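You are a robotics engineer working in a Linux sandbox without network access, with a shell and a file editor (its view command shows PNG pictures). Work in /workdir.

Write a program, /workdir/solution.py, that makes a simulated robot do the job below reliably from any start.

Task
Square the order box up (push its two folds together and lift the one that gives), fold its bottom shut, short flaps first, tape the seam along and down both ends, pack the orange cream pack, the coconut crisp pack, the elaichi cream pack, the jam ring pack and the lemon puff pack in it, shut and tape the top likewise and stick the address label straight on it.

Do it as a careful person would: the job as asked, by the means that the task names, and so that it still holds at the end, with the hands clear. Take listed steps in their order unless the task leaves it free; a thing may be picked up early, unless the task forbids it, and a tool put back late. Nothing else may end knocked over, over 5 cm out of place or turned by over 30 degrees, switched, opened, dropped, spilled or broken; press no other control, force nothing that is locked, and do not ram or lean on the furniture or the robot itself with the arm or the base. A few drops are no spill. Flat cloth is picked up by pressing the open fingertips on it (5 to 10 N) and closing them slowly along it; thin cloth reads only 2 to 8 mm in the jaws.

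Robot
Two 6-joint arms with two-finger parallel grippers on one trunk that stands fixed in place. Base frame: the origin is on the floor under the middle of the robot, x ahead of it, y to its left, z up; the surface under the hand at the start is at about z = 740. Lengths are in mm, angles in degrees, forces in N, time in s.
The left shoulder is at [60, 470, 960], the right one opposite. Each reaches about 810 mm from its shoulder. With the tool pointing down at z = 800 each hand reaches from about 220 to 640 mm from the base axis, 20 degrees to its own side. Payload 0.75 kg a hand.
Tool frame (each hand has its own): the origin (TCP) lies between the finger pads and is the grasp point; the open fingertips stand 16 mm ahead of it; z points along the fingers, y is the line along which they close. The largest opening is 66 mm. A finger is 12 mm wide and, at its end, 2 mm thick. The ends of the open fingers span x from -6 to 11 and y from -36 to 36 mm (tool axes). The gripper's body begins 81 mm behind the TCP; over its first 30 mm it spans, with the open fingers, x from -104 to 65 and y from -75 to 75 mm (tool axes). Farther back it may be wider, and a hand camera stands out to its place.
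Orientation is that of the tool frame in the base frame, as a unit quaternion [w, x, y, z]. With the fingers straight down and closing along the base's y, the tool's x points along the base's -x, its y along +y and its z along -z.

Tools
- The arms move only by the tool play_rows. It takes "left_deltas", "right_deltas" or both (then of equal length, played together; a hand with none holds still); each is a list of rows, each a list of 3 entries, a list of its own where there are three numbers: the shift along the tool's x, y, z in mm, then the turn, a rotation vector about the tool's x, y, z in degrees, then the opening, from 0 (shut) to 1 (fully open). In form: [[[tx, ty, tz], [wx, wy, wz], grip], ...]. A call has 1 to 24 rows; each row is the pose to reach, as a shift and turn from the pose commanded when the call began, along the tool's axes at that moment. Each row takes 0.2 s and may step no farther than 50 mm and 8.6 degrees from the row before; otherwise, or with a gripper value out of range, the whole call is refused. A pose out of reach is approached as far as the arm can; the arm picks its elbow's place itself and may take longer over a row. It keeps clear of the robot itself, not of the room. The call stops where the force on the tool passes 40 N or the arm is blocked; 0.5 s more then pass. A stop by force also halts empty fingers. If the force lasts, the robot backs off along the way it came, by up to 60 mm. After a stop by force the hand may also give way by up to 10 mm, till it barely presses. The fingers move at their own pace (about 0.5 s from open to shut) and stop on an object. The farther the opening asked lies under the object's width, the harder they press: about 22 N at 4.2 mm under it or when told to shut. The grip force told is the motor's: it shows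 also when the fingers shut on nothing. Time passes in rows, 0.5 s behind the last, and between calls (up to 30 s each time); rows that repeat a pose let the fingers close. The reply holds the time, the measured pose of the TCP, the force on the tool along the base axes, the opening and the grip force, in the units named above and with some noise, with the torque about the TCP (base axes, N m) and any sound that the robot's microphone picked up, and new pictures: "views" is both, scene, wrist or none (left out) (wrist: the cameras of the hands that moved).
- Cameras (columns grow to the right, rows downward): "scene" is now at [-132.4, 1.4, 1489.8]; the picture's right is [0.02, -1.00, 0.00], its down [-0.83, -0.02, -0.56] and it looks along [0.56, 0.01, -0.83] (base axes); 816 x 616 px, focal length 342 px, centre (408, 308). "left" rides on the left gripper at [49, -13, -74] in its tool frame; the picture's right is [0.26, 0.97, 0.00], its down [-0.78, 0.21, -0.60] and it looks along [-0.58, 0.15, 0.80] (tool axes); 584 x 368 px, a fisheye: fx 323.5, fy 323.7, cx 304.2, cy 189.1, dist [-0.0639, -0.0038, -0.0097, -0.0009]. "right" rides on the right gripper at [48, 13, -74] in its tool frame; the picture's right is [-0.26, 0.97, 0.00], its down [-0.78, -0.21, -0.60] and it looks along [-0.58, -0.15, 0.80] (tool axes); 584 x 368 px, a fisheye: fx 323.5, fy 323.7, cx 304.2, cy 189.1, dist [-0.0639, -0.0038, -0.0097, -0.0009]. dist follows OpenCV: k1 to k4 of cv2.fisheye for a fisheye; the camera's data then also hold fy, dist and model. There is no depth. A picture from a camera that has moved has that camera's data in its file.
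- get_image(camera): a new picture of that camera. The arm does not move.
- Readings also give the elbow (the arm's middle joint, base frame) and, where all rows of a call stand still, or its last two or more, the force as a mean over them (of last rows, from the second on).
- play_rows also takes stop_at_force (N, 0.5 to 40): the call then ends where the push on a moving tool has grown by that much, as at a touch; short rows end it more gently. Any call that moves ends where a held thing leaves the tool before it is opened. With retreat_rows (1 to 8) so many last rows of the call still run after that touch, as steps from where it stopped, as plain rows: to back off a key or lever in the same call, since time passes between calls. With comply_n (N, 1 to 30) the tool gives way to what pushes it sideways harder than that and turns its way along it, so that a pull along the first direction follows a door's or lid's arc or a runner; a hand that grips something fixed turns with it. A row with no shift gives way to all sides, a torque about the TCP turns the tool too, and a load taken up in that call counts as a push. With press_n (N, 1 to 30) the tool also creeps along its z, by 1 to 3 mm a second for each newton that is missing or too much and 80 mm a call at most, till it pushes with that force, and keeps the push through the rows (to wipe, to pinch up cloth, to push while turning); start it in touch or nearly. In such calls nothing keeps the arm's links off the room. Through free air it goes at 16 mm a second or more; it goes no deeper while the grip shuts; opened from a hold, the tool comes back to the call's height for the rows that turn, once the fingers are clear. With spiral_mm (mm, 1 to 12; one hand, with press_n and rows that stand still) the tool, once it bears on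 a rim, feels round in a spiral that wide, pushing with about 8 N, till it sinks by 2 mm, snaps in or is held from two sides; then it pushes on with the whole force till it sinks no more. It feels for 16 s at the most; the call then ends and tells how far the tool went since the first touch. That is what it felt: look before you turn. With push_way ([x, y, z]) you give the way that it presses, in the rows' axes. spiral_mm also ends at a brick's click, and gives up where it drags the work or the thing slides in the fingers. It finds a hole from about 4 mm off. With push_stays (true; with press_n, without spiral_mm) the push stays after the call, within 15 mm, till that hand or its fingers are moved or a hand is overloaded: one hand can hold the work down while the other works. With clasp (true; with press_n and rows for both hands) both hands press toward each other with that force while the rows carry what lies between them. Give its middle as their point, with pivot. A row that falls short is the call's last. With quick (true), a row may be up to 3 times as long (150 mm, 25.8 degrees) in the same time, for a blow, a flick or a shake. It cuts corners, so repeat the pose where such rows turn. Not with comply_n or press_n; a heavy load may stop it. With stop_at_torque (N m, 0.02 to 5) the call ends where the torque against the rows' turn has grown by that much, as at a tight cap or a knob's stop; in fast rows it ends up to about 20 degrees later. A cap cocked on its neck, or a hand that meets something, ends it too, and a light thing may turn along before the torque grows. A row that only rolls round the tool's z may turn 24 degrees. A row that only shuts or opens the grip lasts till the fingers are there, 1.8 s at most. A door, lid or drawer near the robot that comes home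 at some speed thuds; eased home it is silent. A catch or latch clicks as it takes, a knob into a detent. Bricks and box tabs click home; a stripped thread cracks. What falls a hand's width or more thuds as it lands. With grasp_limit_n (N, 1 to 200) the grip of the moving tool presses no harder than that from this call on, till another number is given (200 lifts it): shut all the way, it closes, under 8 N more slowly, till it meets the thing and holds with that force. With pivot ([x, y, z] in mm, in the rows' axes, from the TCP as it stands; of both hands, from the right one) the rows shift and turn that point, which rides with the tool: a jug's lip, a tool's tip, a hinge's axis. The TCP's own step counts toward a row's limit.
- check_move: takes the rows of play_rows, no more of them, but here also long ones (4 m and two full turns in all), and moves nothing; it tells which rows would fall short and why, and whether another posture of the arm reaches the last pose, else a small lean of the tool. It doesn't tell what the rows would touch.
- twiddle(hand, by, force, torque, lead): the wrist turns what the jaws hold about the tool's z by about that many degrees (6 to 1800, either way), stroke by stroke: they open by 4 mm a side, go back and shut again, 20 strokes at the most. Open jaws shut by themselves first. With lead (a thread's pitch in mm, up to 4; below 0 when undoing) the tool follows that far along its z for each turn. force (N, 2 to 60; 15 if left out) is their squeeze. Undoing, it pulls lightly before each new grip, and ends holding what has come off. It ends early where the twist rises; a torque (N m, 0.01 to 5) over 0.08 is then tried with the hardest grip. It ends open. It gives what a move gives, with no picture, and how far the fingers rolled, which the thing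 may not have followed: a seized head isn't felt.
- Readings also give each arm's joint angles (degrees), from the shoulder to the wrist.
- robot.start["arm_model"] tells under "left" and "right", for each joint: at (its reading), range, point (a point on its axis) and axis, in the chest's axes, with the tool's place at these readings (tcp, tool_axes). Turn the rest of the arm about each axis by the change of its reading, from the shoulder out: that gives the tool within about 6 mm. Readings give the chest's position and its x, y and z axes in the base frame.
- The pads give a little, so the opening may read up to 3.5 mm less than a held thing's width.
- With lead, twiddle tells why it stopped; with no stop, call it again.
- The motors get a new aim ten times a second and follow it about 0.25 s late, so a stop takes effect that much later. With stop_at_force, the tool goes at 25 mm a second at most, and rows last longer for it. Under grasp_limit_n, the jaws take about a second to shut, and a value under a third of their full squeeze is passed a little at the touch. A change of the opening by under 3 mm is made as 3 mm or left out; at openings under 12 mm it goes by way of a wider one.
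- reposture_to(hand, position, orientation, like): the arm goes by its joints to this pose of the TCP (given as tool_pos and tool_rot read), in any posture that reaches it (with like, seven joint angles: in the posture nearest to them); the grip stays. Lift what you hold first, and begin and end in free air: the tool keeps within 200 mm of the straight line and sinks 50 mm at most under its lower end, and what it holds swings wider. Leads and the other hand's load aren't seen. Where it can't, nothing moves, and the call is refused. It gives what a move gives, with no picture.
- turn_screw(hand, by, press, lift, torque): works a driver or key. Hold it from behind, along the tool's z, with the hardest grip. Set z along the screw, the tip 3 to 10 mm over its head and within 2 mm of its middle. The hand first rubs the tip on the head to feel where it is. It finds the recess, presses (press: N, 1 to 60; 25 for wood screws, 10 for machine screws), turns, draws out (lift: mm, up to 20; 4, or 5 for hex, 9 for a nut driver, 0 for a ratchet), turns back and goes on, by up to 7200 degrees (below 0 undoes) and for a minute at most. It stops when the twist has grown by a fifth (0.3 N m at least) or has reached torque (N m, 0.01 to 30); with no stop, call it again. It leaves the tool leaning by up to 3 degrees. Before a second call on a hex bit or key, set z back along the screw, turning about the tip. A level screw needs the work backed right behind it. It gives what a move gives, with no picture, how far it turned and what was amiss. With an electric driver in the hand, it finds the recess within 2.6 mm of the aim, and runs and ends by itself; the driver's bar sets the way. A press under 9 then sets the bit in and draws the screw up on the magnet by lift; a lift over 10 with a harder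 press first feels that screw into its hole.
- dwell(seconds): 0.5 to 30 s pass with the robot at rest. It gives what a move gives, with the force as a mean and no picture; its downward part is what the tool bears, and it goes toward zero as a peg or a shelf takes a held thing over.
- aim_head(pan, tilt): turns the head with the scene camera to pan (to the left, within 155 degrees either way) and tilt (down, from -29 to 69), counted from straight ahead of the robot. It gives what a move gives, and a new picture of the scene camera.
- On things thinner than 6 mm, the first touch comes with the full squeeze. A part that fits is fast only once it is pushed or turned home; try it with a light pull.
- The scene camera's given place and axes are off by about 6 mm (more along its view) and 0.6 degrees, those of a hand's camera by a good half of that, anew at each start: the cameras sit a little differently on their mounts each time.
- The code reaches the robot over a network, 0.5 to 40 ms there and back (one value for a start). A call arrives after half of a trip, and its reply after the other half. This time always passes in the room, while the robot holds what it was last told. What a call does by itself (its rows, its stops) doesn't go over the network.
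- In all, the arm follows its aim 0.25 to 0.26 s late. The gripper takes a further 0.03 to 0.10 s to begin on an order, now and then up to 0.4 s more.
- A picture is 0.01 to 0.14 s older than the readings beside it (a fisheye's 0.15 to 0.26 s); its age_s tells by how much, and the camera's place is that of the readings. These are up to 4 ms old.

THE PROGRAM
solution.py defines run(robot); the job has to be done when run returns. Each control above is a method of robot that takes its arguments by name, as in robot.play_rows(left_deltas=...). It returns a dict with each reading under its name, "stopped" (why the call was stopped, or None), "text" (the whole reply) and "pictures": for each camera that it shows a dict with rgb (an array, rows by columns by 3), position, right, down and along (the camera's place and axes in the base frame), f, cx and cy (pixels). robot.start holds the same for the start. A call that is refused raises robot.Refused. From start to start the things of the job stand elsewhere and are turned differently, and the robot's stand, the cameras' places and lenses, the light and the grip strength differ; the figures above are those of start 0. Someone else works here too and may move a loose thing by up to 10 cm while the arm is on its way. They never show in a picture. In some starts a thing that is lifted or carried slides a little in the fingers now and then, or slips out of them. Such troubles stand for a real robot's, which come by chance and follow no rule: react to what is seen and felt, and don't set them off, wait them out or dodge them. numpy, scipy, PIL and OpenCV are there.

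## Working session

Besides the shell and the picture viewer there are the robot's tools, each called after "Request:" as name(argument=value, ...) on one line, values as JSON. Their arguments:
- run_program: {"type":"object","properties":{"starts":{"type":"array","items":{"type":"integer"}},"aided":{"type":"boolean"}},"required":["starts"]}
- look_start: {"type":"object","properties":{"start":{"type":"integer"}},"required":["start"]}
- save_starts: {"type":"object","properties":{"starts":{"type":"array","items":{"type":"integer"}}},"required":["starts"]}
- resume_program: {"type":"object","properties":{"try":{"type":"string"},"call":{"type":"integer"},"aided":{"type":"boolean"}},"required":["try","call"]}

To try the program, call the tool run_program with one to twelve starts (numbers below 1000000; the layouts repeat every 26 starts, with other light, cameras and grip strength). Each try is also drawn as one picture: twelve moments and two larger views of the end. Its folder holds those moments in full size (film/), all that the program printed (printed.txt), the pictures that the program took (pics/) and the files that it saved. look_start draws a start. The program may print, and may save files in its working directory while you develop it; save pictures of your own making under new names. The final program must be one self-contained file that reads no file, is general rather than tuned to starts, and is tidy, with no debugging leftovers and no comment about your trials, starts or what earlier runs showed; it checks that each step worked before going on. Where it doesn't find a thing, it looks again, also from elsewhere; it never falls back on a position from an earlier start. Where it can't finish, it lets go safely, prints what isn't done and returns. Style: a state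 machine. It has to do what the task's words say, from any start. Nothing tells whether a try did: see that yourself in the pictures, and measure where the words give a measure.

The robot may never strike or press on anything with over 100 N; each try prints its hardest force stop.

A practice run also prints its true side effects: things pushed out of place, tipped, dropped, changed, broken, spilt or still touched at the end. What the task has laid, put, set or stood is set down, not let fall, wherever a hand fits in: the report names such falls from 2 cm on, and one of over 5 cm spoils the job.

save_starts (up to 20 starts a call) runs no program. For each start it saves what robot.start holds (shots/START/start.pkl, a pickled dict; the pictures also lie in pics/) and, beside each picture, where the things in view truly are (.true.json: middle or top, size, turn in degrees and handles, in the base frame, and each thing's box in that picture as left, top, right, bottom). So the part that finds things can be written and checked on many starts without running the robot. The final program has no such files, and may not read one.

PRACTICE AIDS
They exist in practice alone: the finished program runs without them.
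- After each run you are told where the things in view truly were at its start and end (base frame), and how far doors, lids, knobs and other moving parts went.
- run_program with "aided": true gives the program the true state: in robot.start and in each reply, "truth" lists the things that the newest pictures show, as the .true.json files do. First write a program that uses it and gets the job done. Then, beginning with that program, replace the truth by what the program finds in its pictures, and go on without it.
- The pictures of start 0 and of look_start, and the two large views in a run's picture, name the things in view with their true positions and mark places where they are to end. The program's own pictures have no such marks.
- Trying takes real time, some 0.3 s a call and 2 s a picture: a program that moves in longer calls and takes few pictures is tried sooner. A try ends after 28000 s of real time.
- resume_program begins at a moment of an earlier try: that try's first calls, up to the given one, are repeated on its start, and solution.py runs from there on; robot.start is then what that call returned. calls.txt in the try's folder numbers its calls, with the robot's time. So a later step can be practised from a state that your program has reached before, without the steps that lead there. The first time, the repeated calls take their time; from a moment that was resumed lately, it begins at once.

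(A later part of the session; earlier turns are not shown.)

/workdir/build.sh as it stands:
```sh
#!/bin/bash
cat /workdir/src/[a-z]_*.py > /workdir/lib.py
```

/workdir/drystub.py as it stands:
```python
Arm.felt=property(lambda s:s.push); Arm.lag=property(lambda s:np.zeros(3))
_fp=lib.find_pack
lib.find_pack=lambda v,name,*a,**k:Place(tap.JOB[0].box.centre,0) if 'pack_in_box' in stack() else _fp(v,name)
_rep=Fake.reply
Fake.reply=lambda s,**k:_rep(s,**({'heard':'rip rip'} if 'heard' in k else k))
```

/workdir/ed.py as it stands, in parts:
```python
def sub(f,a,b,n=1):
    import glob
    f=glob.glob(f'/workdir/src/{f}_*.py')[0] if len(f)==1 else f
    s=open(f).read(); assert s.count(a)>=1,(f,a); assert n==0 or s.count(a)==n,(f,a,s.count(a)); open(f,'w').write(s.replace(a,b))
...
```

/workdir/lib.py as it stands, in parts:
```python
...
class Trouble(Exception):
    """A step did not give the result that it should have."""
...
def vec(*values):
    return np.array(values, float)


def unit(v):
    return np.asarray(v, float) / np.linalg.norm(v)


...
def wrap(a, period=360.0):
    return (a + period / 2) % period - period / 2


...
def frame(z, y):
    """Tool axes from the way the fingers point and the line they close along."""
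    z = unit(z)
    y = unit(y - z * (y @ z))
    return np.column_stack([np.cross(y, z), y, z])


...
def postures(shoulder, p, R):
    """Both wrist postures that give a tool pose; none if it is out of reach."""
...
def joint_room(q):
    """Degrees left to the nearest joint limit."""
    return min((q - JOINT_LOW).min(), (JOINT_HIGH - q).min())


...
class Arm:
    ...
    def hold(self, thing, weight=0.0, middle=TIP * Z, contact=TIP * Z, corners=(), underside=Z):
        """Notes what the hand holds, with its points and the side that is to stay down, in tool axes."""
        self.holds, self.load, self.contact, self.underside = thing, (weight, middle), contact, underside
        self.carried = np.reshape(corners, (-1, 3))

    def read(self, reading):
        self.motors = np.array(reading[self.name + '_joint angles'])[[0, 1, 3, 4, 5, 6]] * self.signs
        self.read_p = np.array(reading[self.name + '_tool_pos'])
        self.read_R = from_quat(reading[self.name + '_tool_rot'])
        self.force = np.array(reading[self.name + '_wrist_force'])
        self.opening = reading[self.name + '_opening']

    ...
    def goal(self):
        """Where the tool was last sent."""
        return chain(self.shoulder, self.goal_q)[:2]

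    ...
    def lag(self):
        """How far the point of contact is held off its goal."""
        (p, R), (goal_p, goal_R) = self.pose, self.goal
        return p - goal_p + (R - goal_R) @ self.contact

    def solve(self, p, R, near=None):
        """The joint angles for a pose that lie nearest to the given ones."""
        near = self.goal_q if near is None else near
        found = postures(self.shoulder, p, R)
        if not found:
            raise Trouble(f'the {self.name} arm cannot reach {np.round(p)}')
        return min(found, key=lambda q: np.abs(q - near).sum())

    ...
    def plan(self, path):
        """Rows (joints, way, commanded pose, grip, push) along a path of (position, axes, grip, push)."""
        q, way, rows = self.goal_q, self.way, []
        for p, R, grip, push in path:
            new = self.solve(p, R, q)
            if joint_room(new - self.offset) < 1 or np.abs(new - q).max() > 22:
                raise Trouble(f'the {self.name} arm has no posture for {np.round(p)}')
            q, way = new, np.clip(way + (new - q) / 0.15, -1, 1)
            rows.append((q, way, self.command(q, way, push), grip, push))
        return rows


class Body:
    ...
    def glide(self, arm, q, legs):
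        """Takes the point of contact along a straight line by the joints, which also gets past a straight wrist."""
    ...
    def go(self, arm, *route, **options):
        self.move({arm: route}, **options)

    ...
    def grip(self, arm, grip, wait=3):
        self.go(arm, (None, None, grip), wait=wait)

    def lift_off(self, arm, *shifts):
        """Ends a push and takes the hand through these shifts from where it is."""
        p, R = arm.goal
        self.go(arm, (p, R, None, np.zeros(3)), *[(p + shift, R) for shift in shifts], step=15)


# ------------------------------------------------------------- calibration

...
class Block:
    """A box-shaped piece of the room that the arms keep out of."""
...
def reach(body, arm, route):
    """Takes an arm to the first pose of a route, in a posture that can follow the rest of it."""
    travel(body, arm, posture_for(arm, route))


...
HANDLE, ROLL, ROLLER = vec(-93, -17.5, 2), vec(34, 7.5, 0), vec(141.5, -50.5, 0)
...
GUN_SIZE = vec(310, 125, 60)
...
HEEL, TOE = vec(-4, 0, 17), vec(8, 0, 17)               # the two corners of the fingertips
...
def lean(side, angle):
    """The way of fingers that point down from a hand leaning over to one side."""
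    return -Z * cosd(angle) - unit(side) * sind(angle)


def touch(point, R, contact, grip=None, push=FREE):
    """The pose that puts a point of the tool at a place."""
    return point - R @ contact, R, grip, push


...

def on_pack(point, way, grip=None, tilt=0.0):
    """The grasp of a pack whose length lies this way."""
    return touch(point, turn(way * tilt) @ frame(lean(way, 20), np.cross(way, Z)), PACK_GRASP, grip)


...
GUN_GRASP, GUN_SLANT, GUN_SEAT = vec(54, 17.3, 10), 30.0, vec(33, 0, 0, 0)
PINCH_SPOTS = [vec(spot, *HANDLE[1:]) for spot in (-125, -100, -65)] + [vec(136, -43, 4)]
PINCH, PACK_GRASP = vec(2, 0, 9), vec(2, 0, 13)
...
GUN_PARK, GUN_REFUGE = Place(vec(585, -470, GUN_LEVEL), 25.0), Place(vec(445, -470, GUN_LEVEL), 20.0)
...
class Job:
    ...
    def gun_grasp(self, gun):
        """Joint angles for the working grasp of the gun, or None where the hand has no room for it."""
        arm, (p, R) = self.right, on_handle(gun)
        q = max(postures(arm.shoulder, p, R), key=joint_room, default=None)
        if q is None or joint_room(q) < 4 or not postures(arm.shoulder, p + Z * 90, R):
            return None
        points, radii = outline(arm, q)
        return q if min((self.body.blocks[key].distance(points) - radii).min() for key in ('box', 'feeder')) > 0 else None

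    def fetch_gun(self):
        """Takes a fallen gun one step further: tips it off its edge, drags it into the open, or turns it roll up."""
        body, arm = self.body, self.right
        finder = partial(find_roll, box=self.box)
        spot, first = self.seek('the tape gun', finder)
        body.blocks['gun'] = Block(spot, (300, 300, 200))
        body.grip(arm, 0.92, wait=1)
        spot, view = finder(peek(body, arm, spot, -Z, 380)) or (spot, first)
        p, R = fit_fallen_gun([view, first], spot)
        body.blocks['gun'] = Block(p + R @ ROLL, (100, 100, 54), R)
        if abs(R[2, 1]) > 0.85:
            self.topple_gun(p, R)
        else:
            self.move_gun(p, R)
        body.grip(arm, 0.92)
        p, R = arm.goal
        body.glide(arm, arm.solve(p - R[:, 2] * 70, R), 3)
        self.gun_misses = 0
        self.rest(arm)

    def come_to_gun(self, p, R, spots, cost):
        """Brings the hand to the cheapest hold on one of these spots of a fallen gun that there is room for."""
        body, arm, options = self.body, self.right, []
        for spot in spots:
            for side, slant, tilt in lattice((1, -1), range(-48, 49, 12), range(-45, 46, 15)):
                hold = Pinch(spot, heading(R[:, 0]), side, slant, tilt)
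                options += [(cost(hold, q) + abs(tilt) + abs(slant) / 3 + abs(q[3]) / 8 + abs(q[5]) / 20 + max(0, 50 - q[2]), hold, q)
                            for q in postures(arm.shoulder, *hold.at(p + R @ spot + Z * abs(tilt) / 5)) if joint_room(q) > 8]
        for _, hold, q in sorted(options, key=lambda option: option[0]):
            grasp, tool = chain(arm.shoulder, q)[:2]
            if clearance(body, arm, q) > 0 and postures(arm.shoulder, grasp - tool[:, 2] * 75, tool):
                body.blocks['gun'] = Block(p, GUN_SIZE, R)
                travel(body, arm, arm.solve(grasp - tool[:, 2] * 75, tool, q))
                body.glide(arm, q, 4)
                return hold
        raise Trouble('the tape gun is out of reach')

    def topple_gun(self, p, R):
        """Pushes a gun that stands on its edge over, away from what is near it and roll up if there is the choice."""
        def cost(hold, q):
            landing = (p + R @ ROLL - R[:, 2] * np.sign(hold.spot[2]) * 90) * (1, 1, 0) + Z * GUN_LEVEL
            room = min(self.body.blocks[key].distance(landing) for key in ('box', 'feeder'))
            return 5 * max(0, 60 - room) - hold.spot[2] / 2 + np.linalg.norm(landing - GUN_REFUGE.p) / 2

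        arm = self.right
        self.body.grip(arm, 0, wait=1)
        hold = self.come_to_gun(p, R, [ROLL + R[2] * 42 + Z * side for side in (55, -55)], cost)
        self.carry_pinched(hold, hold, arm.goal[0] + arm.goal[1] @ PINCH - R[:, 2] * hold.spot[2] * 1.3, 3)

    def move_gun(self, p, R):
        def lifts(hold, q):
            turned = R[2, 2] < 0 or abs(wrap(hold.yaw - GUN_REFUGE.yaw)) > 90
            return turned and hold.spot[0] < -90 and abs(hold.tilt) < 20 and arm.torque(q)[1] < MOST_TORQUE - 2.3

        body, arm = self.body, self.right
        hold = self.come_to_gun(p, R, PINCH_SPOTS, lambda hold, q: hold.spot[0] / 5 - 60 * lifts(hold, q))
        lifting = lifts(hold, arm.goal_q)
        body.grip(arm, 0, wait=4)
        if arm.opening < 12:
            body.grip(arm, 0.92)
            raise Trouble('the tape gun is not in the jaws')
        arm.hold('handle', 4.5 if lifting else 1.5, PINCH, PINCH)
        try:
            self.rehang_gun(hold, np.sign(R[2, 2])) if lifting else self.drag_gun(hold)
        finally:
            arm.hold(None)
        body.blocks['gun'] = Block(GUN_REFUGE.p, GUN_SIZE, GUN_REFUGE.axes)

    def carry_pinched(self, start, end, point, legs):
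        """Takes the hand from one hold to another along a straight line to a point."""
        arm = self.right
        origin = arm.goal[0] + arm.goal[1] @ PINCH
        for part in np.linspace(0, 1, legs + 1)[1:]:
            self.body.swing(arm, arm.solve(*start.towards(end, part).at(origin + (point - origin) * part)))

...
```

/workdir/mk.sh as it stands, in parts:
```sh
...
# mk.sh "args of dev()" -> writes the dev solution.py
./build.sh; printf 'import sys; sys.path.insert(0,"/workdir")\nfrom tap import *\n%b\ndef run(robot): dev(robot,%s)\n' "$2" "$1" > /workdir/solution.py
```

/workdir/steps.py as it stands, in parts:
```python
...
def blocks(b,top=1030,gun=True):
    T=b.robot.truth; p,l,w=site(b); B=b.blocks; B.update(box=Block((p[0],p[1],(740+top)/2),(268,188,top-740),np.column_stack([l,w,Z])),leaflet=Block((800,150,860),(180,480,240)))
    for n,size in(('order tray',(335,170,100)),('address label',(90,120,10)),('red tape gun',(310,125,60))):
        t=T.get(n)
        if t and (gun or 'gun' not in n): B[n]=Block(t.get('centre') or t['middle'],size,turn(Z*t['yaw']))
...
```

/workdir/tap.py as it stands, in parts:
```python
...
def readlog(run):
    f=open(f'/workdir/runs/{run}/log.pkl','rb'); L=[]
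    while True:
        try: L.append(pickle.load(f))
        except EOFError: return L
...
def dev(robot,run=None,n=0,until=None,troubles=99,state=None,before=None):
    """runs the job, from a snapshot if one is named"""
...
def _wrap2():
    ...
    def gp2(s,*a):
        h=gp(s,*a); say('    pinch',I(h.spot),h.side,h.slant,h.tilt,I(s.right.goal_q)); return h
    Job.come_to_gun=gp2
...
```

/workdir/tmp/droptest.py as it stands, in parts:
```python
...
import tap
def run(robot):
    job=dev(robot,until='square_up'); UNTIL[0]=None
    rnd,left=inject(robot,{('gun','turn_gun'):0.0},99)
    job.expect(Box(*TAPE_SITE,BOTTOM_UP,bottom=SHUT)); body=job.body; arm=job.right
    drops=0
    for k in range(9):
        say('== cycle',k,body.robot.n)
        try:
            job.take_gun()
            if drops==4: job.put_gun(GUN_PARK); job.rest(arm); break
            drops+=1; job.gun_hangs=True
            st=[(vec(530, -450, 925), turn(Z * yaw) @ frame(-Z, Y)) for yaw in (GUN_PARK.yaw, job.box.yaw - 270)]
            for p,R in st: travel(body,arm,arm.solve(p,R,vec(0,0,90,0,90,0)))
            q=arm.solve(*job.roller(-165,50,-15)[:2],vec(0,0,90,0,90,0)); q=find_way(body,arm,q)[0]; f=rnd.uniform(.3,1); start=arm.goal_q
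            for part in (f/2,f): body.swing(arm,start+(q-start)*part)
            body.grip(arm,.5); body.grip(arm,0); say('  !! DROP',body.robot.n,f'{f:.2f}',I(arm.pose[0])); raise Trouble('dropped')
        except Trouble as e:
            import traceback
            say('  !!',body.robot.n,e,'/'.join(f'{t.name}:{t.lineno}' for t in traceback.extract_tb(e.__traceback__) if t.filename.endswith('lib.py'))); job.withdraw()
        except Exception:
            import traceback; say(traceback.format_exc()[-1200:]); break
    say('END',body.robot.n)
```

```bash
cd /workdir && cat ed.py && cat > tmp/e1.py <<'EOF'
import sys; sys.path.insert(0,'/workdir')
from ed import *
sub('g',"PINCH_SPOTS = [vec(spot, *HANDLE[1:]) for spot in (-125, -100, -65)] + [vec(136, -43, 4)]","PINCH_SPOTS = [vec(spot, *HANDLE[1:]) for spot in (-125, -100, -65)]")
sub('b',"if joint_room(new - self.offset) < 1 or np.abs(new - q).max() > 22:","if joint_room(new - self.offset) < min(1, joint_room(q - self.offset) - 0.1) or np.abs(new - q).max() > 22:")
sub('h',"""        if q is None or joint_room(q) < 4 or not postures(arm.shoulder, p + Z * 90, R):""","""        if q is None or joint_room(q) < 4 or abs(wrap(gun.yaw - GUN_REFUGE.yaw)) > 90 or not postures(arm.shoulder, p + Z * 90, R):""")
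sub('h','''        if abs(R[2, 1]) > 0.85:
            self.topple_gun(p, R)
        else:
            self.move_gun(p, R)
''','''        if not (self.topple_gun if abs(R[2, 1]) > 0.85 else self.move_gun)(p, R):
            self.pull_gun(p + R @ ROLL + Z * (27 * abs(R[2, 2]) + 55 * np.hypot(*R[2, :2])))
''')
sub('h','''"""Brings the hand to the cheapest hold on one of these spots of a fallen gun that there is room for."""''','''"""Brings the hand to the cheapest hold on one of these spots of a fallen gun; None if there is room for none."""''')
sub('h',"""                return hold
        raise Trouble('the tape gun is out of reach')
""","""                return hold
        return None

    def pull_gun(self, top):
        \"\"\"Presses the fingertips on top of the roll, where nothing else of the gun is in reach, and slides it nearer.\"\"\"
        body, arm, sink = self.body, self.right, -12.0
        start = top - unit((top - arm.shoulder) * (1, 1, 0)) * 20
        spots = np.linspace(start, np.append(GUN_REFUGE.p[:2], start[2]), 7)
        body.grip(arm, 0.3, wait=1)
        reach(body, arm, [on_roll(arm, spot) for spot in (start + Z * 60, *spots)])
        for spot in (*[start] * 5, *spots):
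            body.go(arm, on_roll(arm, spot - Z * sink, 9), step=10, wait=1)
            sink = np.clip(sink - np.clip(arm.lag[2], -5, 5), -15, 15)
        body.lift_off(arm, Z * 30)
""")
sub('h',"""        self.carry_pinched(hold, hold, arm.goal[0] + arm.goal[1] @ PINCH - R[:, 2] * hold.spot[2] * 1.3, 3)
""","""        if hold:
            self.carry_pinched(hold, hold, arm.goal[0] + arm.goal[1] @ PINCH - R[:, 2] * hold.spot[2] * 1.3, 3)
        return hold
""")
sub('h',"""    def move_gun(self, p, R):
""","""    def move_gun(self, p, R):
        \"\"\"Pinches the handle and takes the gun to the refuge, through the air if it has to be turned.\"\"\"
""")
sub('h',"""        lifting = lifts(hold, arm.goal_q)
""","""        if hold is None:
            return None
        lifting = lifts(hold, arm.goal_q)
""")
sub('h',"""        body.blocks['gun'] = Block(GUN_REFUGE.p, GUN_SIZE, GUN_REFUGE.axes)
""","""        body.blocks['gun'] = Block(GUN_REFUGE.p, GUN_SIZE, GUN_REFUGE.axes)
        return hold
""")
sub('g','''def on_pack(point''','''def on_roll(arm, point, force=0.0):
    """Fingertips pressing on the roll of the lying gun, from a hand that leans back the more the farther away it is."""
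    outwards = (point - arm.shoulder) * (1, 1, 0)
    way = lean(-outwards, np.interp(np.linalg.norm(outwards), (560, 750), (12, 48)))
    return touch(point, frame(way, np.cross(Z, outwards)), TOE, 0.3, -Z * force)


def on_pack(point''')
EOF
python tmp/e1.py && ./build.sh && sed -i "s/h=gp(s,\*a); say('    pinch',I(h.spot),h.side,h.slant,h.tilt,I(s.right.goal_q)); return h/h=gp(s,*a); say('    pinch',h and (I(h.spot),h.side,h.slant,h.tilt,I(s.right.goal_q))); return h/" tap.py && time python tmp/dryfetch.py 24 3
```

```text
def sub(f,a,b,n=1):
    import glob
    f=glob.glob(f'/workdir/src/{f}_*.py')[0] if len(f)==1 else f
    s=open(f).read(); assert s.count(a)>=1,(f,a); assert n==0 or s.count(a)==n,(f,a,s.count(a)); open(f,'w').write(s.replace(a,b))
def between(f,a,b,new):
    """replaces from the start of a up to the start of b"""
    import glob
    f=glob.glob(f'/workdir/src/{f}_*.py')[0] if len(f)==1 else f
    s=open(f).read(); assert s.count(a)==1,(f,a,s.count(a)); i=s.index(a); j=s.index(b,i+1) if b else len(s); open(f,'w').write(s[:i]+new+s[j:])
(508 -328 30 0 0) ok 30 0s     pinch ('(-125 -18 2)', np.float64(1.0), np.float64(0.0), np.float64(0.0), '(8 19 126 0 35 -22)')
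(461 -434 -8 0 0) ok 30 0s     pinch ('(-125 -18 2)', np.float64(1.0), np.float64(0.0), np.float64(0.0), '(7 9 144 0 27 15)')
(672 -527 -39 7 90) the right arm cannot reach [ 672. -505.  942.] fetch_gun:1613/solve:234 24 0s
(601 -435 31 0 0) ok 30 0s     pinch ('(-125 -18 2)', np.float64(1.0), np.float64(0.0), np.float64(0.0), '(-9 31 102 0 47 -40)')
(746 -478 53 7 90) ok 27 0s     pinch ('(29 49 55)', np.float64(1.0), np.float64(24.0), np.float64(-45.0), '(-3 55 49 -3 26 -64)')
(660 -475 -179 0 0) ok 31 0s     pinch None
(528 -469 141 0 0) ok 29 0s     pinch ('(-125 -18 2)', np.float64(-1.0), np.float64(-12.0), np.float64(0.0), '(-5 60 46 -7 64 36)')
(623 -423 98 -3 180) ok 31 0s     pinch ('(-125 -18 2)', np.float64(-1.0), np.float64(0.0), np.float64(0.0), '(-12 59 49 0 72 70)')
(663 -451 -147 -3 180) ok 31 0s     pinch None
(528 -345 80 -21 270) ok 25 0s     pinch ('(49 -32 55)', np.float64(1.0), np.float64(0.0), np.float64(0.0), '(18 25 97 0 58 -62)')
(502 -319 57 -21 270) ok 24 0s     pinch ('(49 -32 55)', np.float64(-1.0), np.float64(12.0), np.float64(0.0), '(21 20 107 10 44 138)')
(701 -436 93 0 0) ok 32 0s     pinch ('(-125 -18 2)', np.float64(-1.0), np.float64(-12.0), np.float64(-30.0), '(-9 62 47 -9 40 87)')
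(720 -530 126 0 0) ok 30 0s     pinch None
(588 -518 71 -21 270) ok 27 0s     pinch ('(49 -32 -55)', np.float64(1.0), np.float64(12.0), np.float64(0.0), '(-10 55 43 12 80 -84)')
(489 -343 91 -21 270) ok 22 0s     pinch ('(49 -32 55)', np.float64(-1.0), np.float64(0.0), np.float64(0.0), '(18 19 108 0 53 107)')
(734 -500 126 7 90) ok 23 0s     pinch ('(29 49 55)', np.float64(-1.0), np.float64(-36.0), np.float64(-30.0), '(5 57 43 -27 40 83)')
(486 -280 45 -21 270) ok 23 0s     pinch ('(49 -32 -55)', np.float64(1.0), np.float64(0.0), np.float64(0.0), '(18 34 81 0 65 -26)')
(448 -453 -149 -21 270) ok 23 0s     pinch ('(49 -32 55)', np.float64(-1.0), np.float64(0.0), np.float64(0.0), '(-4 23 102 0 56 -35)')
(528 -417 126 7 90) ok 22 0s     pinch ('(29 49 55)', np.float64(-1.0), np.float64(0.0), np.float64(0.0), '(9 38 68 0 74 63)')
(664 -498 16 -21 270) ok 26 0s     pinch ('(49 -32 55)', np.float64(1.0), np.float64(12.0), np.float64(0.0), '(1 47 59 3 63 -16)')
(663 -545 65 -3 180) ok 33 0s     pinch ('(-125 -18 2)', np.float64(1.0), np.float64(0.0), np.float64(0.0), '(-22 54 59 0 67 -87)')
(625 -366 61 -21 270) the right arm cannot reach [ 640. -372.  916.] fetch_gun:1613/solve:234 24 1s
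(471 -421 13 0 0) ok 30 0s     pinch ('(-125 -18 2)', np.float64(1.0), np.float64(0.0), np.float64(0.0), '(-2 12 139 0 29 -15)')
(685 -446 -173 -3 180) ok 31 0s     pinch None
real	0m7.931s
user	0m7.428s
sys	0m0.125s
```

```bash
cd /workdir && python - <<'EOF'
from ed import *
sub('h',"""        p, R = arm.goal
        body.glide(arm, arm.solve(p - R[:, 2] * 70, R), 3)
        self.gun_misses = 0
""","""        p, R = arm.goal
        with suppress(Trouble):
            body.glide(arm, arm.solve(p - R[:, 2] * 70, R), 3)
        self.gun_misses = 0
""")
EOF
./build.sh; python - <<'EOF'
s=open('/workdir/tmp/droptest.py').read().replace('def run(robot):','def droptest(robot):')
s+='''
def run(robot):
    start=int(os.getcwd().split('_start')[-1])
    droptest(robot) if start>=26 else dev(robot,troubles=8)
'''
open('/workdir/solution.py','w').write(s)
EOF
Q=1 python dry2.py 1 | tail -5; cat o.sh c.sh
```

```text
  !! at park_gun:1841/take_gun:1562/fetch_gun:1603/seek:1397
  !! 139 the tape gun is not to be seen
END 139 t=210 real=1
#!/bin/bash
# o.sh [run]: the dev log of a run
D=${1:+$(ls -d /workdir/runs/$1* | tail -1)}; D=${D:-$(ls -d /workdir/runs/* | tail -1)}; ln -sfn $D /workdir/last; echo $D; cut -c1-${W:-200} $D/out.txt | sed -E 's/ b\(0 0 0 0\)//g; s/ t\(0 0 0 0\)//g; s/ b\(90 90 90 90\)/ B/g; s/ t\(90 90 90 90\)/ T/g; s/ lag\([^)]*\)//g; s/ F\([^)]*\)//g' | tail -${N:-70}
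#!/bin/bash
# c.sh from to: the call log of the last run
awk -v a=$1 -v b=$2 '$1>=a && $1<=b' /workdir/last/calls.log | grep -v "${X:- swing }" | sed -E 's/ b\(0 0 0 0\)//g; s/ t\(0 0 0 0\)//g; s/ b\(90 90 90 90\)/ B/g; s/ t\(90 90 90 90\)/ T/g; s/ F\([^)]*\)//g; s/^([0-9]+) [^ ]*\/([a-z_]+:[0-9]+) /\1 \2 /' | cut -c1-${W:-230}
```

```bash
cd /workdir && Q=1 python dry2.py 2 | tail -5; Q=1 python dry2.py 3 | tail -3
```

```text
LOW ('hands', 'tape_seam') (10, 'tape_seam:2073/lay_tape:2037/roll_tape:1803', ['(368 4 932)', '(170 83 1028)'])
LOW ('pitch', 'tape_seam') (1, 'tape_seam:2070/glide:345', ['(368 4 932)', '(366 -183 1179)'])
LOW ('table', 'check_tape') (-5, 'check_tape:2079/put_gun_aside:1772/put_gun:1761/glide:345', ['(254 519 1101)', '(550 -512 770)'])
LOW ('feeder', 'take_label') (-20, 'take_label:2220', ['(254 519 1101)', '(641 -185 848)'])
LOW ('pitch', 'return_gun') (1, 'return_gun:2257/put_gun:1759/glide:345', ['(254 519 1101)', '(378 -332 819)'])
LOW ('feeder', 'take_label') (-20, 'take_label:2220', ['(254 519 1101)', '(639 -190 848)'])
LOW ('table', 'return_gun') (-1, 'return_gun:2257/put_gun:1761/glide:345', ['(254 519 1101)', '(366 -341 766)'])
LOW ('pitch', 'return_gun') (1, 'return_gun:2257/put_gun:1767/glide:345', ['(254 519 1101)', '(371 -340 829)'])
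```

Request:
run_program(starts=[0,2,4,5,7,10,11,12,32,34,35], aided=true)

```text
start 0: the program ran to its end; ended at 1361 s after 954 calls; force stops 0; side effects: none; picture: runs/093_start0/film.png
truly, at the start (base frame, mm): order box middle [471.0, 92.0, 742.0], turned -98.0 degrees; orange cream pack middle [373.0, 400.0, 766.0], turned -94.0 degrees; order box inside top [425.0, 98.0, 833.0], turned -98.0 degrees; coconut crisp pack middle [437.0, 400.0, 766.0], turned -97.0 degrees; elaichi cream pack middle [500.0, 389.0, 766.0], turned -93.0 degrees; jam ring pack middle [565.0, 389.0, 766.0], turned -96.0 degrees; lemon puff pack middle [628.0, 378.0, 766.0], turned -94.0 degrees; address label middle [687.0, -190.0, 815.0], turned -90.0 degrees; order box back bottom flap middle [350.0, -74.0, 752.0], turned to 0.0 degrees (shut 90.0, open 0.0); order box back wall middle [448.0, -87.0, 752.0], turned to 178.0 degrees (shut 90.0, open 0.0); order box front bottom flap middle [373.0, 105.0, 742.0], turned to 0.0 degrees (shut 90.0, open 0.0); order box left bottom flap middle [383.0, 144.0, 749.0], turned to 0.0 degrees (shut 90.0, open 0.0); order box left wall middle [477.0, 131.0, 749.0], turned to 2.0 degrees (shut 90.0, open 0.0); order box back top flap middle [546.0, -100.0, 752.0], turned to 0.0 degrees (shut 90.0, open 0.0); order tray middle [501.0, 392.0, 746.0], turned -95.0 degrees; order box front top flap middle [569.0, 79.0, 742.0], turned to 0.0 degrees (shut 90.0, open 0.0)
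truly, at the end (base frame, mm): order box middle [472.0, 37.0, 795.0], turned -89.0 degrees; orange cream pack middle [397.0, -9.0, 769.0], turned 0.0 degrees; order box inside top [380.0, 35.0, 748.0], turned -89.0 degrees; coconut crisp pack middle [437.0, 400.0, 766.0], turned -97.0 degrees; elaichi cream pack middle [500.0, 389.0, 766.0], turned -93.0 degrees; jam ring pack middle [565.0, 389.0, 766.0], turned -96.0 degrees; lemon puff pack middle [628.0, 378.0, 766.0], turned -94.0 degrees; address label middle [687.0, -190.0, 815.0], turned -90.0 degrees; order box front top flap middle [472.0, 37.0, 894.0], turned to 0.1 degrees (shut 90.0, open 0.0); order box back top flap middle [289.0, 39.0, 894.0], turned to 0.9 degrees (shut 90.0, open 0.0); order box right top flap middle [383.0, -94.0, 890.0], turned to 0.0 degrees (shut 90.0, open 0.0); order box left top flap middle [378.0, 170.0, 890.0], turned to -0.0 degrees (shut 90.0, open 0.0); order box back wall middle [288.0, 39.0, 795.0], turned to 88.1 degrees (shut 90.0, open 0.0); order box right wall middle [382.0, -94.0, 795.0], turned to 91.9 degrees (shut 90.0, open 0.0); order box left wall middle [377.0, 170.0, 795.0], turned to 91.9 degrees (shut 90.0, open 0.0); order box front bottom flap middle [426.0, 36.0, 742.0], turned to 89.9 degrees (shut 90.0, open 0.0)
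truly, parts that move: order box back bottom flap turns from 90 (shut) to 0 (open) degrees: 0 at the start, 0 to 90.3 on the way, 89.9 at the end; order box back wall turns from 90 (shut) to 0 (open) degrees: 178 at the start, 45 to 178 on the way, 88.1 at the end; order box front bottom flap turns from 90 (shut) to 0 (open) degrees: 0 at the start, 0 to 90.3 on the way, 89.9 at the end; order box left bottom flap turns from 90 (shut) to 0 (open) degrees: 0 at the start, -4.6 to 145 on the way, 89.7 at the end; order box left wall turns from 90 (shut) to 0 (open) degrees: 2 at the start, 2 to 135 on the way, 91.9 at the end; order box back top flap turns from 90 (shut) to 0 (open) degrees: 0 at the start, -1.6 to 1.8 on the way, 0.9 at the end; order box front top flap turns from 90 (shut) to 0 (open) degrees: 0 at the start, -1.1 to 2 on the way, 0.1 at the end; order box left top flap turns from 90 (shut) to 0 (open) degrees: 0 at the start, 0 to 0 on the way, -0 at the end
park_gun: the right arm was stopped on its way
park_gun: the right arm was stopped on its way
Tape is missing: down last end
Tape is missing: down last end
pack: the orange cream pack is not in the box
pack: stopped in row 4 (left hand): the held thing left the tool; the commanded pose is now the measured one
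pack: the orange cream pack is not in the jaws
pack: the orange cream pack is not in the box
pack: the orange cream pack is not in the box
pack: the orange cream pack is not in the box

start 2: the program ran to its end; ended at 1085 s after 743 calls; force stops 0; side effects: none; picture: runs/093_start2/film.png
truly, at the start (base frame, mm): order box middle [467.0, 104.0, 742.0], turned -82.0 degrees; orange cream pack middle [367.0, 371.0, 766.0], turned -84.0 degrees; order box inside top [420.0, 97.0, 833.0], turned -82.0 degrees; coconut crisp pack middle [431.0, 382.0, 766.0], turned -87.0 degrees; elaichi cream pack middle [495.0, 381.0, 766.0], turned -83.0 degrees; jam ring pack middle [558.0, 393.0, 766.0], turned -86.0 degrees; lemon puff pack middle [622.0, 392.0, 766.0], turned -84.0 degrees; address label middle [700.0, -188.0, 815.0], turned -91.0 degrees; order box back bottom flap middle [394.0, -88.0, 752.0], turned to 0.0 degrees (shut 90.0, open 0.0); order box front bottom flap middle [369.0, 90.0, 742.0], turned to 0.0 degrees (shut 90.0, open 0.0); order box left bottom flap middle [367.0, 130.0, 749.0], turned to 0.0 degrees (shut 90.0, open 0.0); order box back wall middle [492.0, -74.0, 752.0], turned to 178.0 degrees (shut 90.0, open 0.0); order box left wall middle [461.0, 143.0, 749.0], turned to 2.0 degrees (shut 90.0, open 0.0); order tray middle [495.0, 384.0, 746.0], turned -85.0 degrees; order box back top flap middle [590.0, -60.0, 752.0], turned to 0.0 degrees (shut 90.0, open 0.0); order box front top flap middle [564.0, 118.0, 742.0], turned to 0.0 degrees (shut 90.0, open 0.0)
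truly, at the end (base frame, mm): order box middle [477.0, 41.0, 795.0], turned -89.0 degrees; orange cream pack middle [404.0, -7.0, 769.0], turned 0.0 degrees; order box inside top [385.0, 38.0, 748.0], turned -89.0 degrees; coconut crisp pack middle [431.0, 382.0, 766.0], turned -87.0 degrees; elaichi cream pack middle [495.0, 381.0, 766.0], turned -83.0 degrees; jam ring pack middle [558.0, 393.0, 766.0], turned -86.0 degrees; lemon puff pack middle [622.0, 392.0, 766.0], turned -84.0 degrees; address label middle [700.0, -188.0, 815.0], turned -91.0 degrees; order box front top flap middle [476.0, 41.0, 894.0], turned to 0.6 degrees (shut 90.0, open 0.0); order box back top flap middle [293.0, 42.0, 894.0], turned to 0.4 degrees (shut 90.0, open 0.0); order box right top flap middle [388.0, -91.0, 890.0], turned to 0.0 degrees (shut 90.0, open 0.0); order box left top flap middle [381.0, 173.0, 890.0], turned to 0.0 degrees (shut 90.0, open 0.0); order box back wall middle [293.0, 42.0, 795.0], turned to 88.1 degrees (shut 90.0, open 0.0); order box right wall middle [388.0, -91.0, 795.0], turned to 91.9 degrees (shut 90.0, open 0.0); order box left wall middle [381.0, 173.0, 795.0], turned to 91.9 degrees (shut 90.0, open 0.0); order box front bottom flap middle [431.0, 39.0, 742.0], turned to 90.0 degrees (shut 90.0, open 0.0)
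truly, parts that move: order box back bottom flap turns from 90 (shut) to 0 (open) degrees: 0 at the start, 0 to 90.3 on the way, 90 at the end; order box front bottom flap turns from 90 (shut) to 0 (open) degrees: 0 at the start, 0 to 90.3 on the way, 90 at the end; order box left bottom flap turns from 90 (shut) to 0 (open) degrees: 0 at the start, -4.2 to 145.2 on the way, 89.7 at the end; order box back wall turns from 90 (shut) to 0 (open) degrees: 178 at the start, 45 to 178 on the way, 88.1 at the end; order box left wall turns from 90 (shut) to 0 (open) degrees: 2 at the start, 2 to 135 on the way, 91.9 at the end; order box back top flap turns from 90 (shut) to 0 (open) degrees: 0 at the start, -0.7 to 1.6 on the way, 0.4 at the end; order box front top flap turns from 90 (shut) to 0 (open) degrees: 0 at the start, -0.4 to 1.8 on the way, 0.6 at the end; order box left top flap turns from 90 (shut) to 0 (open) degrees: 0 at the start, 0 to 0 on the way, 0 at the end
park_gun: the right arm was stopped on its way
park_gun: the right arm was stopped on its way
pack: the orange cream pack is not in the box
pack: the orange cream pack is not in the jaws
pack: the orange cream pack is not in the jaws
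pack: the orange cream pack is not in the box
pack: the orange cream pack is not in the jaws
pack: the orange cream pack is not in the box

start 4: the program ran to its end; ended at 1331 s after 941 calls; force stops 0; side effects: orange cream pack was let fall 3 cm into its place; picture: runs/093_start4/film.png
truly, at the start (base frame, mm): order box middle [454.0, 129.0, 742.0], turned -93.0 degrees; orange cream pack middle [364.0, 377.0, 766.0], turned -88.0 degrees; order box inside top [407.0, 131.0, 833.0], turned -93.0 degrees; coconut crisp pack middle [428.0, 385.0, 766.0], turned -91.0 degrees; elaichi cream pack middle [492.0, 381.0, 766.0], turned -87.0 degrees; jam ring pack middle [556.0, 388.0, 766.0], turned -90.0 degrees; lemon puff pack middle [620.0, 384.0, 766.0], turned -88.0 degrees; address label middle [687.0, -190.0, 815.0], turned -90.0 degrees; order box back bottom flap middle [346.0, -46.0, 752.0], turned to 0.0 degrees (shut 90.0, open 0.0); order box front bottom flap middle [355.0, 134.0, 742.0], turned to 0.0 degrees (shut 90.0, open 0.0); order box left bottom flap middle [361.0, 173.0, 749.0], turned to 0.0 degrees (shut 90.0, open 0.0); order box back wall middle [445.0, -51.0, 752.0], turned to 178.0 degrees (shut 90.0, open 0.0); order box left wall middle [456.0, 169.0, 749.0], turned to 2.0 degrees (shut 90.0, open 0.0); order tray middle [492.0, 384.0, 746.0], turned -89.0 degrees; order box back top flap middle [543.0, -56.0, 752.0], turned to 0.0 degrees (shut 90.0, open 0.0); order box front top flap middle [553.0, 124.0, 742.0], turned to 0.0 degrees (shut 90.0, open 0.0)
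truly, at the end (base frame, mm): order box middle [475.0, 29.0, 795.0], turned -90.0 degrees; orange cream pack middle [393.0, 24.0, 768.0], turned -2.0 degrees; order box inside top [383.0, 28.0, 749.0], turned -90.0 degrees; coconut crisp pack middle [428.0, 385.0, 766.0], turned -91.0 degrees; elaichi cream pack middle [492.0, 381.0, 766.0], turned -87.0 degrees; jam ring pack middle [556.0, 388.0, 766.0], turned -90.0 degrees; lemon puff pack middle [620.0, 384.0, 766.0], turned -88.0 degrees; address label middle [687.0, -190.0, 815.0], turned -90.0 degrees; order box right top flap middle [386.0, -101.0, 891.0], turned to -0.0 degrees (shut 90.0, open 0.0); order box right wall middle [384.0, -101.0, 796.0], turned to 91.9 degrees (shut 90.0, open 0.0); order box front top flap middle [477.0, 29.0, 894.0], turned to 0.0 degrees (shut 90.0, open 0.0); order box right bottom flap middle [385.0, -55.0, 747.0], turned to 89.7 degrees (shut 90.0, open 0.0); order box back top flap middle [293.0, 34.0, 896.0], turned to 0.4 degrees (shut 90.0, open 0.0); order box back wall middle [292.0, 34.0, 797.0], turned to 88.1 degrees (shut 90.0, open 0.0); order box front bottom flap middle [429.0, 28.0, 742.0], turned to 89.7 degrees (shut 90.0, open 0.0); order box back bottom flap middle [336.0, 34.0, 743.0], turned to 89.2 degrees (shut 90.0, open 0.0)
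truly, parts that move: order box back bottom flap turns from 90 (shut) to 0 (open) degrees: 0 at the start, 0 to 90.3 on the way, 89.2 at the end; order box front bottom flap turns from 90 (shut) to 0 (open) degrees: 0 at the start, 0 to 90.3 on the way, 89.7 at the end; order box left bottom flap turns from 90 (shut) to 0 (open) degrees: 0 at the start, -4.8 to 145 on the way, 89.7 at the end; order box back wall turns from 90 (shut) to 0 (open) degrees: 178 at the start, 45.3 to 178 on the way, 88.1 at the end; order box left wall turns from 90 (shut) to 0 (open) degrees: 2 at the start, 2 to 134.7 on the way, 91.9 at the end; order box back top flap turns from 90 (shut) to 0 (open) degrees: 0 at the start, -2.5 to 1.5 on the way, 0.4 at the end; order box front top flap turns from 90 (shut) to 0 (open) degrees: 0 at the start, -0.4 to 1.5 on the way, 0 at the end; order box left top flap turns from 90 (shut) to 0 (open) degrees: 0 at the start, 0 to 0 on the way, 0 at the end
park_gun: the right arm was stopped on its way
check_tape: the right arm was stopped on its way
Tape is missing: down last end
tape_seam: the right arm was stopped on its way
pack: the orange cream pack is not in the box
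pack: the orange cream pack is not in the jaws
pack: the orange cream pack is not in the box
pack: the orange cream pack is not in the box
pack: the orange cream pack is not in the box

start 5: the program ran to its end; ended at 1167 s after 791 calls; force stops 0; side effects: none; picture: runs/093_start5/film.png
truly, at the start (base frame, mm): order box middle [420.0, 103.0, 742.0], turned -90.0 degrees; orange cream pack middle [312.0, 358.0, 766.0], turned -85.0 degrees; order box inside top [373.0, 103.0, 833.0], turned -90.0 degrees; coconut crisp pack middle [375.0, 368.0, 766.0], turned -88.0 degrees; elaichi cream pack middle [439.0, 366.0, 766.0], turned -84.0 degrees; jam ring pack middle [503.0, 376.0, 766.0], turned -87.0 degrees; lemon puff pack middle [567.0, 375.0, 766.0], turned -85.0 degrees; address label middle [637.0, -190.0, 815.0], turned -90.0 degrees; order box back bottom flap middle [322.0, -78.0, 752.0], turned to 0.0 degrees (shut 90.0, open 0.0); order box back wall middle [421.0, -77.0, 752.0], turned to 178.0 degrees (shut 90.0, open 0.0); order box front bottom flap middle [321.0, 102.0, 742.0], turned to 0.0 degrees (shut 90.0, open 0.0); order box left bottom flap middle [325.0, 142.0, 749.0], turned to 0.0 degrees (shut 90.0, open 0.0); order box left wall middle [420.0, 143.0, 749.0], turned to 2.0 degrees (shut 90.0, open 0.0); order box back top flap middle [520.0, -76.0, 752.0], turned to 0.0 degrees (shut 90.0, open 0.0); order box front top flap middle [519.0, 104.0, 742.0], turned to 0.0 degrees (shut 90.0, open 0.0); order tray middle [439.0, 369.0, 746.0], turned -86.0 degrees
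truly, at the end (base frame, mm): order box middle [343.0, -205.0, 884.0], turned -39.0 degrees; orange cream pack middle [311.0, 359.0, 766.0], turned -85.0 degrees; order box inside top [400.0, -133.0, 931.0], turned -39.0 degrees; coconut crisp pack middle [375.0, 369.0, 766.0], turned -88.0 degrees; elaichi cream pack middle [439.0, 367.0, 766.0], turned -84.0 degrees; jam ring pack middle [503.0, 377.0, 766.0], turned -87.0 degrees; lemon puff pack middle [567.0, 375.0, 766.0], turned -85.0 degrees; address label middle [637.0, -190.0, 815.0], turned -90.0 degrees; order box front bottom flap middle [371.0, -169.0, 940.0], turned to 86.5 degrees (shut 90.0, open 0.0); order tray middle [439.0, 370.0, 746.0], turned -86.0 degrees
truly, parts that move: order box back bottom flap turns from 90 (shut) to 0 (open) degrees: 0 at the start, -0.3 to 90.3 on the way, 86.5 at the end; order box back wall turns from 90 (shut) to 0 (open) degrees: 178 at the start, 45 to 178 on the way, 91.8 at the end; order box front bottom flap turns from 90 (shut) to 0 (open) degrees: 0 at the start, -0.3 to 90.3 on the way, 86.5 at the end; order box left bottom flap turns from 90 (shut) to 0 (open) degrees: 0 at the start, -5.2 to 144.8 on the way, 89.7 at the end; order box left wall turns from 90 (shut) to 0 (open) degrees: 2 at the start, 2 to 135 on the way, 88.2 at the end; order box back top flap turns from 90 (shut) to 0 (open) degrees: 0 at the start, -1.7 to 1.6 on the way, 0.6 at the end; order box front top flap turns from 90 (shut) to 0 (open) degrees: 0 at the start, -0.6 to 3.1 on the way, 0.7 at the end; order box left top flap turns from 90 (shut) to 0 (open) degrees: 0 at the start, 0 to 0 on the way, 0 at the end
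tape_seam: the right arm was stopped on its way
tape_seam: the right arm was stopped on its way
tape_seam: the right arm was stopped on its way
tape_seam: the tape has not caught on the flaps
tape_seam: the tape has not caught on the flaps
Tape is missing: down last end
tape_seam: the left arm has no posture for [ 336.  -76. 1018.]
tape_seam: the left arm has no posture for [ 336.  -76. 1018.]
Not done: shut and tape its bottom, pack the orange cream pack, pack the coconut crisp pack, pack the elaichi cream pack, pack the jam ring pack, pack the lemon puff pack, shut and tape its top, stick the label on, put the tape gun back

start 7: the program ran to its end; ended at 1279 s after 889 calls; force stops 0; side effects: none; picture: runs/093_start7/film.png
truly, at the start (base frame, mm): order box middle [406.0, 130.0, 742.0], turned -100.0 degrees; orange cream pack middle [321.0, 413.0, 766.0], turned -86.0 degrees; order box inside top [360.0, 138.0, 833.0], turned -100.0 degrees; coconut crisp pack middle [385.0, 422.0, 766.0], turned -89.0 degrees; elaichi cream pack middle [449.0, 420.0, 766.0], turned -85.0 degrees; jam ring pack middle [512.0, 429.0, 766.0], turned -88.0 degrees; lemon puff pack middle [577.0, 426.0, 766.0], turned -86.0 degrees; address label middle [660.0, -140.0, 815.0], turned -95.0 degrees; order box back bottom flap middle [279.0, -31.0, 752.0], turned to 0.0 degrees (shut 90.0, open 0.0); order box back wall middle [376.0, -48.0, 752.0], turned to 178.0 degrees (shut 90.0, open 0.0); order box front bottom flap middle [309.0, 146.0, 742.0], turned to 0.0 degrees (shut 90.0, open 0.0); order box left bottom flap middle [319.0, 185.0, 749.0], turned to 0.0 degrees (shut 90.0, open 0.0); order tray middle [449.0, 423.0, 746.0], turned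 -87.0 degrees; order box left wall middle [413.0, 169.0, 749.0], turned to 2.0 degrees (shut 90.0, open 0.0); order box back top flap middle [474.0, -64.0, 752.0], turned to 0.0 degrees (shut 90.0, open 0.0); order box front top flap middle [504.0, 113.0, 742.0], turned to 0.0 degrees (shut 90.0, open 0.0)
truly, at the end (base frame, mm): order box middle [470.0, 40.0, 795.0], turned -88.0 degrees; orange cream pack middle [384.0, -8.0, 769.0], turned 1.0 degrees; order box inside top [378.0, 38.0, 748.0], turned -88.0 degrees; coconut crisp pack middle [385.0, 422.0, 766.0], turned -89.0 degrees; elaichi cream pack middle [449.0, 420.0, 766.0], turned -85.0 degrees; jam ring pack middle [512.0, 429.0, 766.0], turned -88.0 degrees; lemon puff pack middle [577.0, 426.0, 766.0], turned -86.0 degrees; address label middle [660.0, -140.0, 815.0], turned -95.0 degrees; order tray middle [449.0, 423.0, 746.0], turned -87.0 degrees; order box left top flap middle [374.0, 173.0, 890.0], turned to 0.0 degrees (shut 90.0, open 0.0)
truly, parts that move: order box back bottom flap turns from 90 (shut) to 0 (open) degrees: 0 at the start, -0.8 to 90.3 on the way, 90 at the end; order box back wall turns from 90 (shut) to 0 (open) degrees: 178 at the start, 45 to 178 on the way, 88 at the end; order box front bottom flap turns from 90 (shut) to 0 (open) degrees: 0 at the start, -0.6 to 90.3 on the way, 90 at the end; order box left bottom flap turns from 90 (shut) to 0 (open) degrees: 0 at the start, -4.5 to 144.9 on the way, 89.7 at the end; order box left wall turns from 90 (shut) to 0 (open) degrees: 2 at the start, 2 to 135 on the way, 92 at the end; order box back top flap turns from 90 (shut) to 0 (open) degrees: 0 at the start, -2.7 to 1.2 on the way, 1.2 at the end; order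 box front top flap turns from 90 (shut) to 0 (open) degrees: 0 at the start, -0.8 to 2.4 on the way, -0 at the end; order box left top flap turns from 90 (shut) to 0 (open) degrees: 0 at the start, 0 to 0 on the way, 0 at the end
Tape is missing: down last end
pack: the orange cream pack is not in the box
pack: the orange cream pack is not in the box
pack: the orange cream pack is not in the box
pack: the orange cream pack is not in the box
pack: the orange cream pack is not in the box
pack: the orange cream pack is not in the box
pack: the orange cream pack is not in the box
pack: the orange cream pack is not in the box
Not done: pack the orange cream pack, pack the coconut crisp pack, pack the elaichi cream pack, pack the jam ring pack, pack the lemon puff pack, shut and tape its top, stick the label on, put the tape gun back

start 10: the program ran to its end; ended at 1122 s after 748 calls; force stops 0; side effects: none; picture: runs/093_start10/film.png
truly, at the start (base frame, mm): order box middle [467.0, 78.0, 742.0], turned -91.0 degrees; orange cream pack middle [357.0, 372.0, 766.0], turned -88.0 degrees; order box inside top [420.0, 79.0, 833.0], turned -91.0 degrees; coconut crisp pack middle [421.0, 379.0, 766.0], turned -91.0 degrees; elaichi cream pack middle [485.0, 374.0, 766.0], turned -87.0 degrees; jam ring pack middle [549.0, 380.0, 766.0], turned -90.0 degrees; lemon puff pack middle [613.0, 375.0, 766.0], turned -88.0 degrees; address label middle [687.0, -190.0, 815.0], turned -90.0 degrees; order box front bottom flap middle [368.0, 80.0, 742.0], turned to 0.0 degrees (shut 90.0, open 0.0); order box back bottom flap middle [365.0, -100.0, 752.0], turned to 0.0 degrees (shut 90.0, open 0.0); order box left bottom flap middle [373.0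, 120.0, 749.0], turned to 0.0 degrees (shut 90.0, open 0.0); order box back wall middle [464.0, -102.0, 752.0], turned to 178.0 degrees (shut 90.0, open 0.0); order box left wall middle [468.0, 118.0, 749.0], turned to 2.0 degrees (shut 90.0, open 0.0); order box front top flap middle [566.0, 76.0, 742.0], turned to 0.0 degrees (shut 90.0, open 0.0); order box back top flap middle [562.0, -104.0, 752.0], turned to 0.0 degrees (shut 90.0, open 0.0); order box left top flap middle [563.0, 116.0, 749.0], turned to 0.0 degrees (shut 90.0, open 0.0)
truly, at the end (base frame, mm): order box middle [470.0, 36.0, 795.0], turned -89.0 degrees; orange cream pack middle [396.0, -13.0, 769.0], turned 0.0 degrees; order box inside top [379.0, 34.0, 748.0], turned -89.0 degrees; coconut crisp pack middle [421.0, 379.0, 766.0], turned -91.0 degrees; elaichi cream pack middle [485.0, 374.0, 766.0], turned -87.0 degrees; jam ring pack middle [549.0, 380.0, 766.0], turned -90.0 degrees; lemon puff pack middle [613.0, 375.0, 766.0], turned -88.0 degrees; address label middle [687.0, -190.0, 815.0], turned -90.0 degrees; order box left top flap middle [376.0, 169.0, 890.0], turned to -0.0 degrees (shut 90.0, open 0.0); order tray middle [485.0, 377.0, 746.0], turned -89.0 degrees
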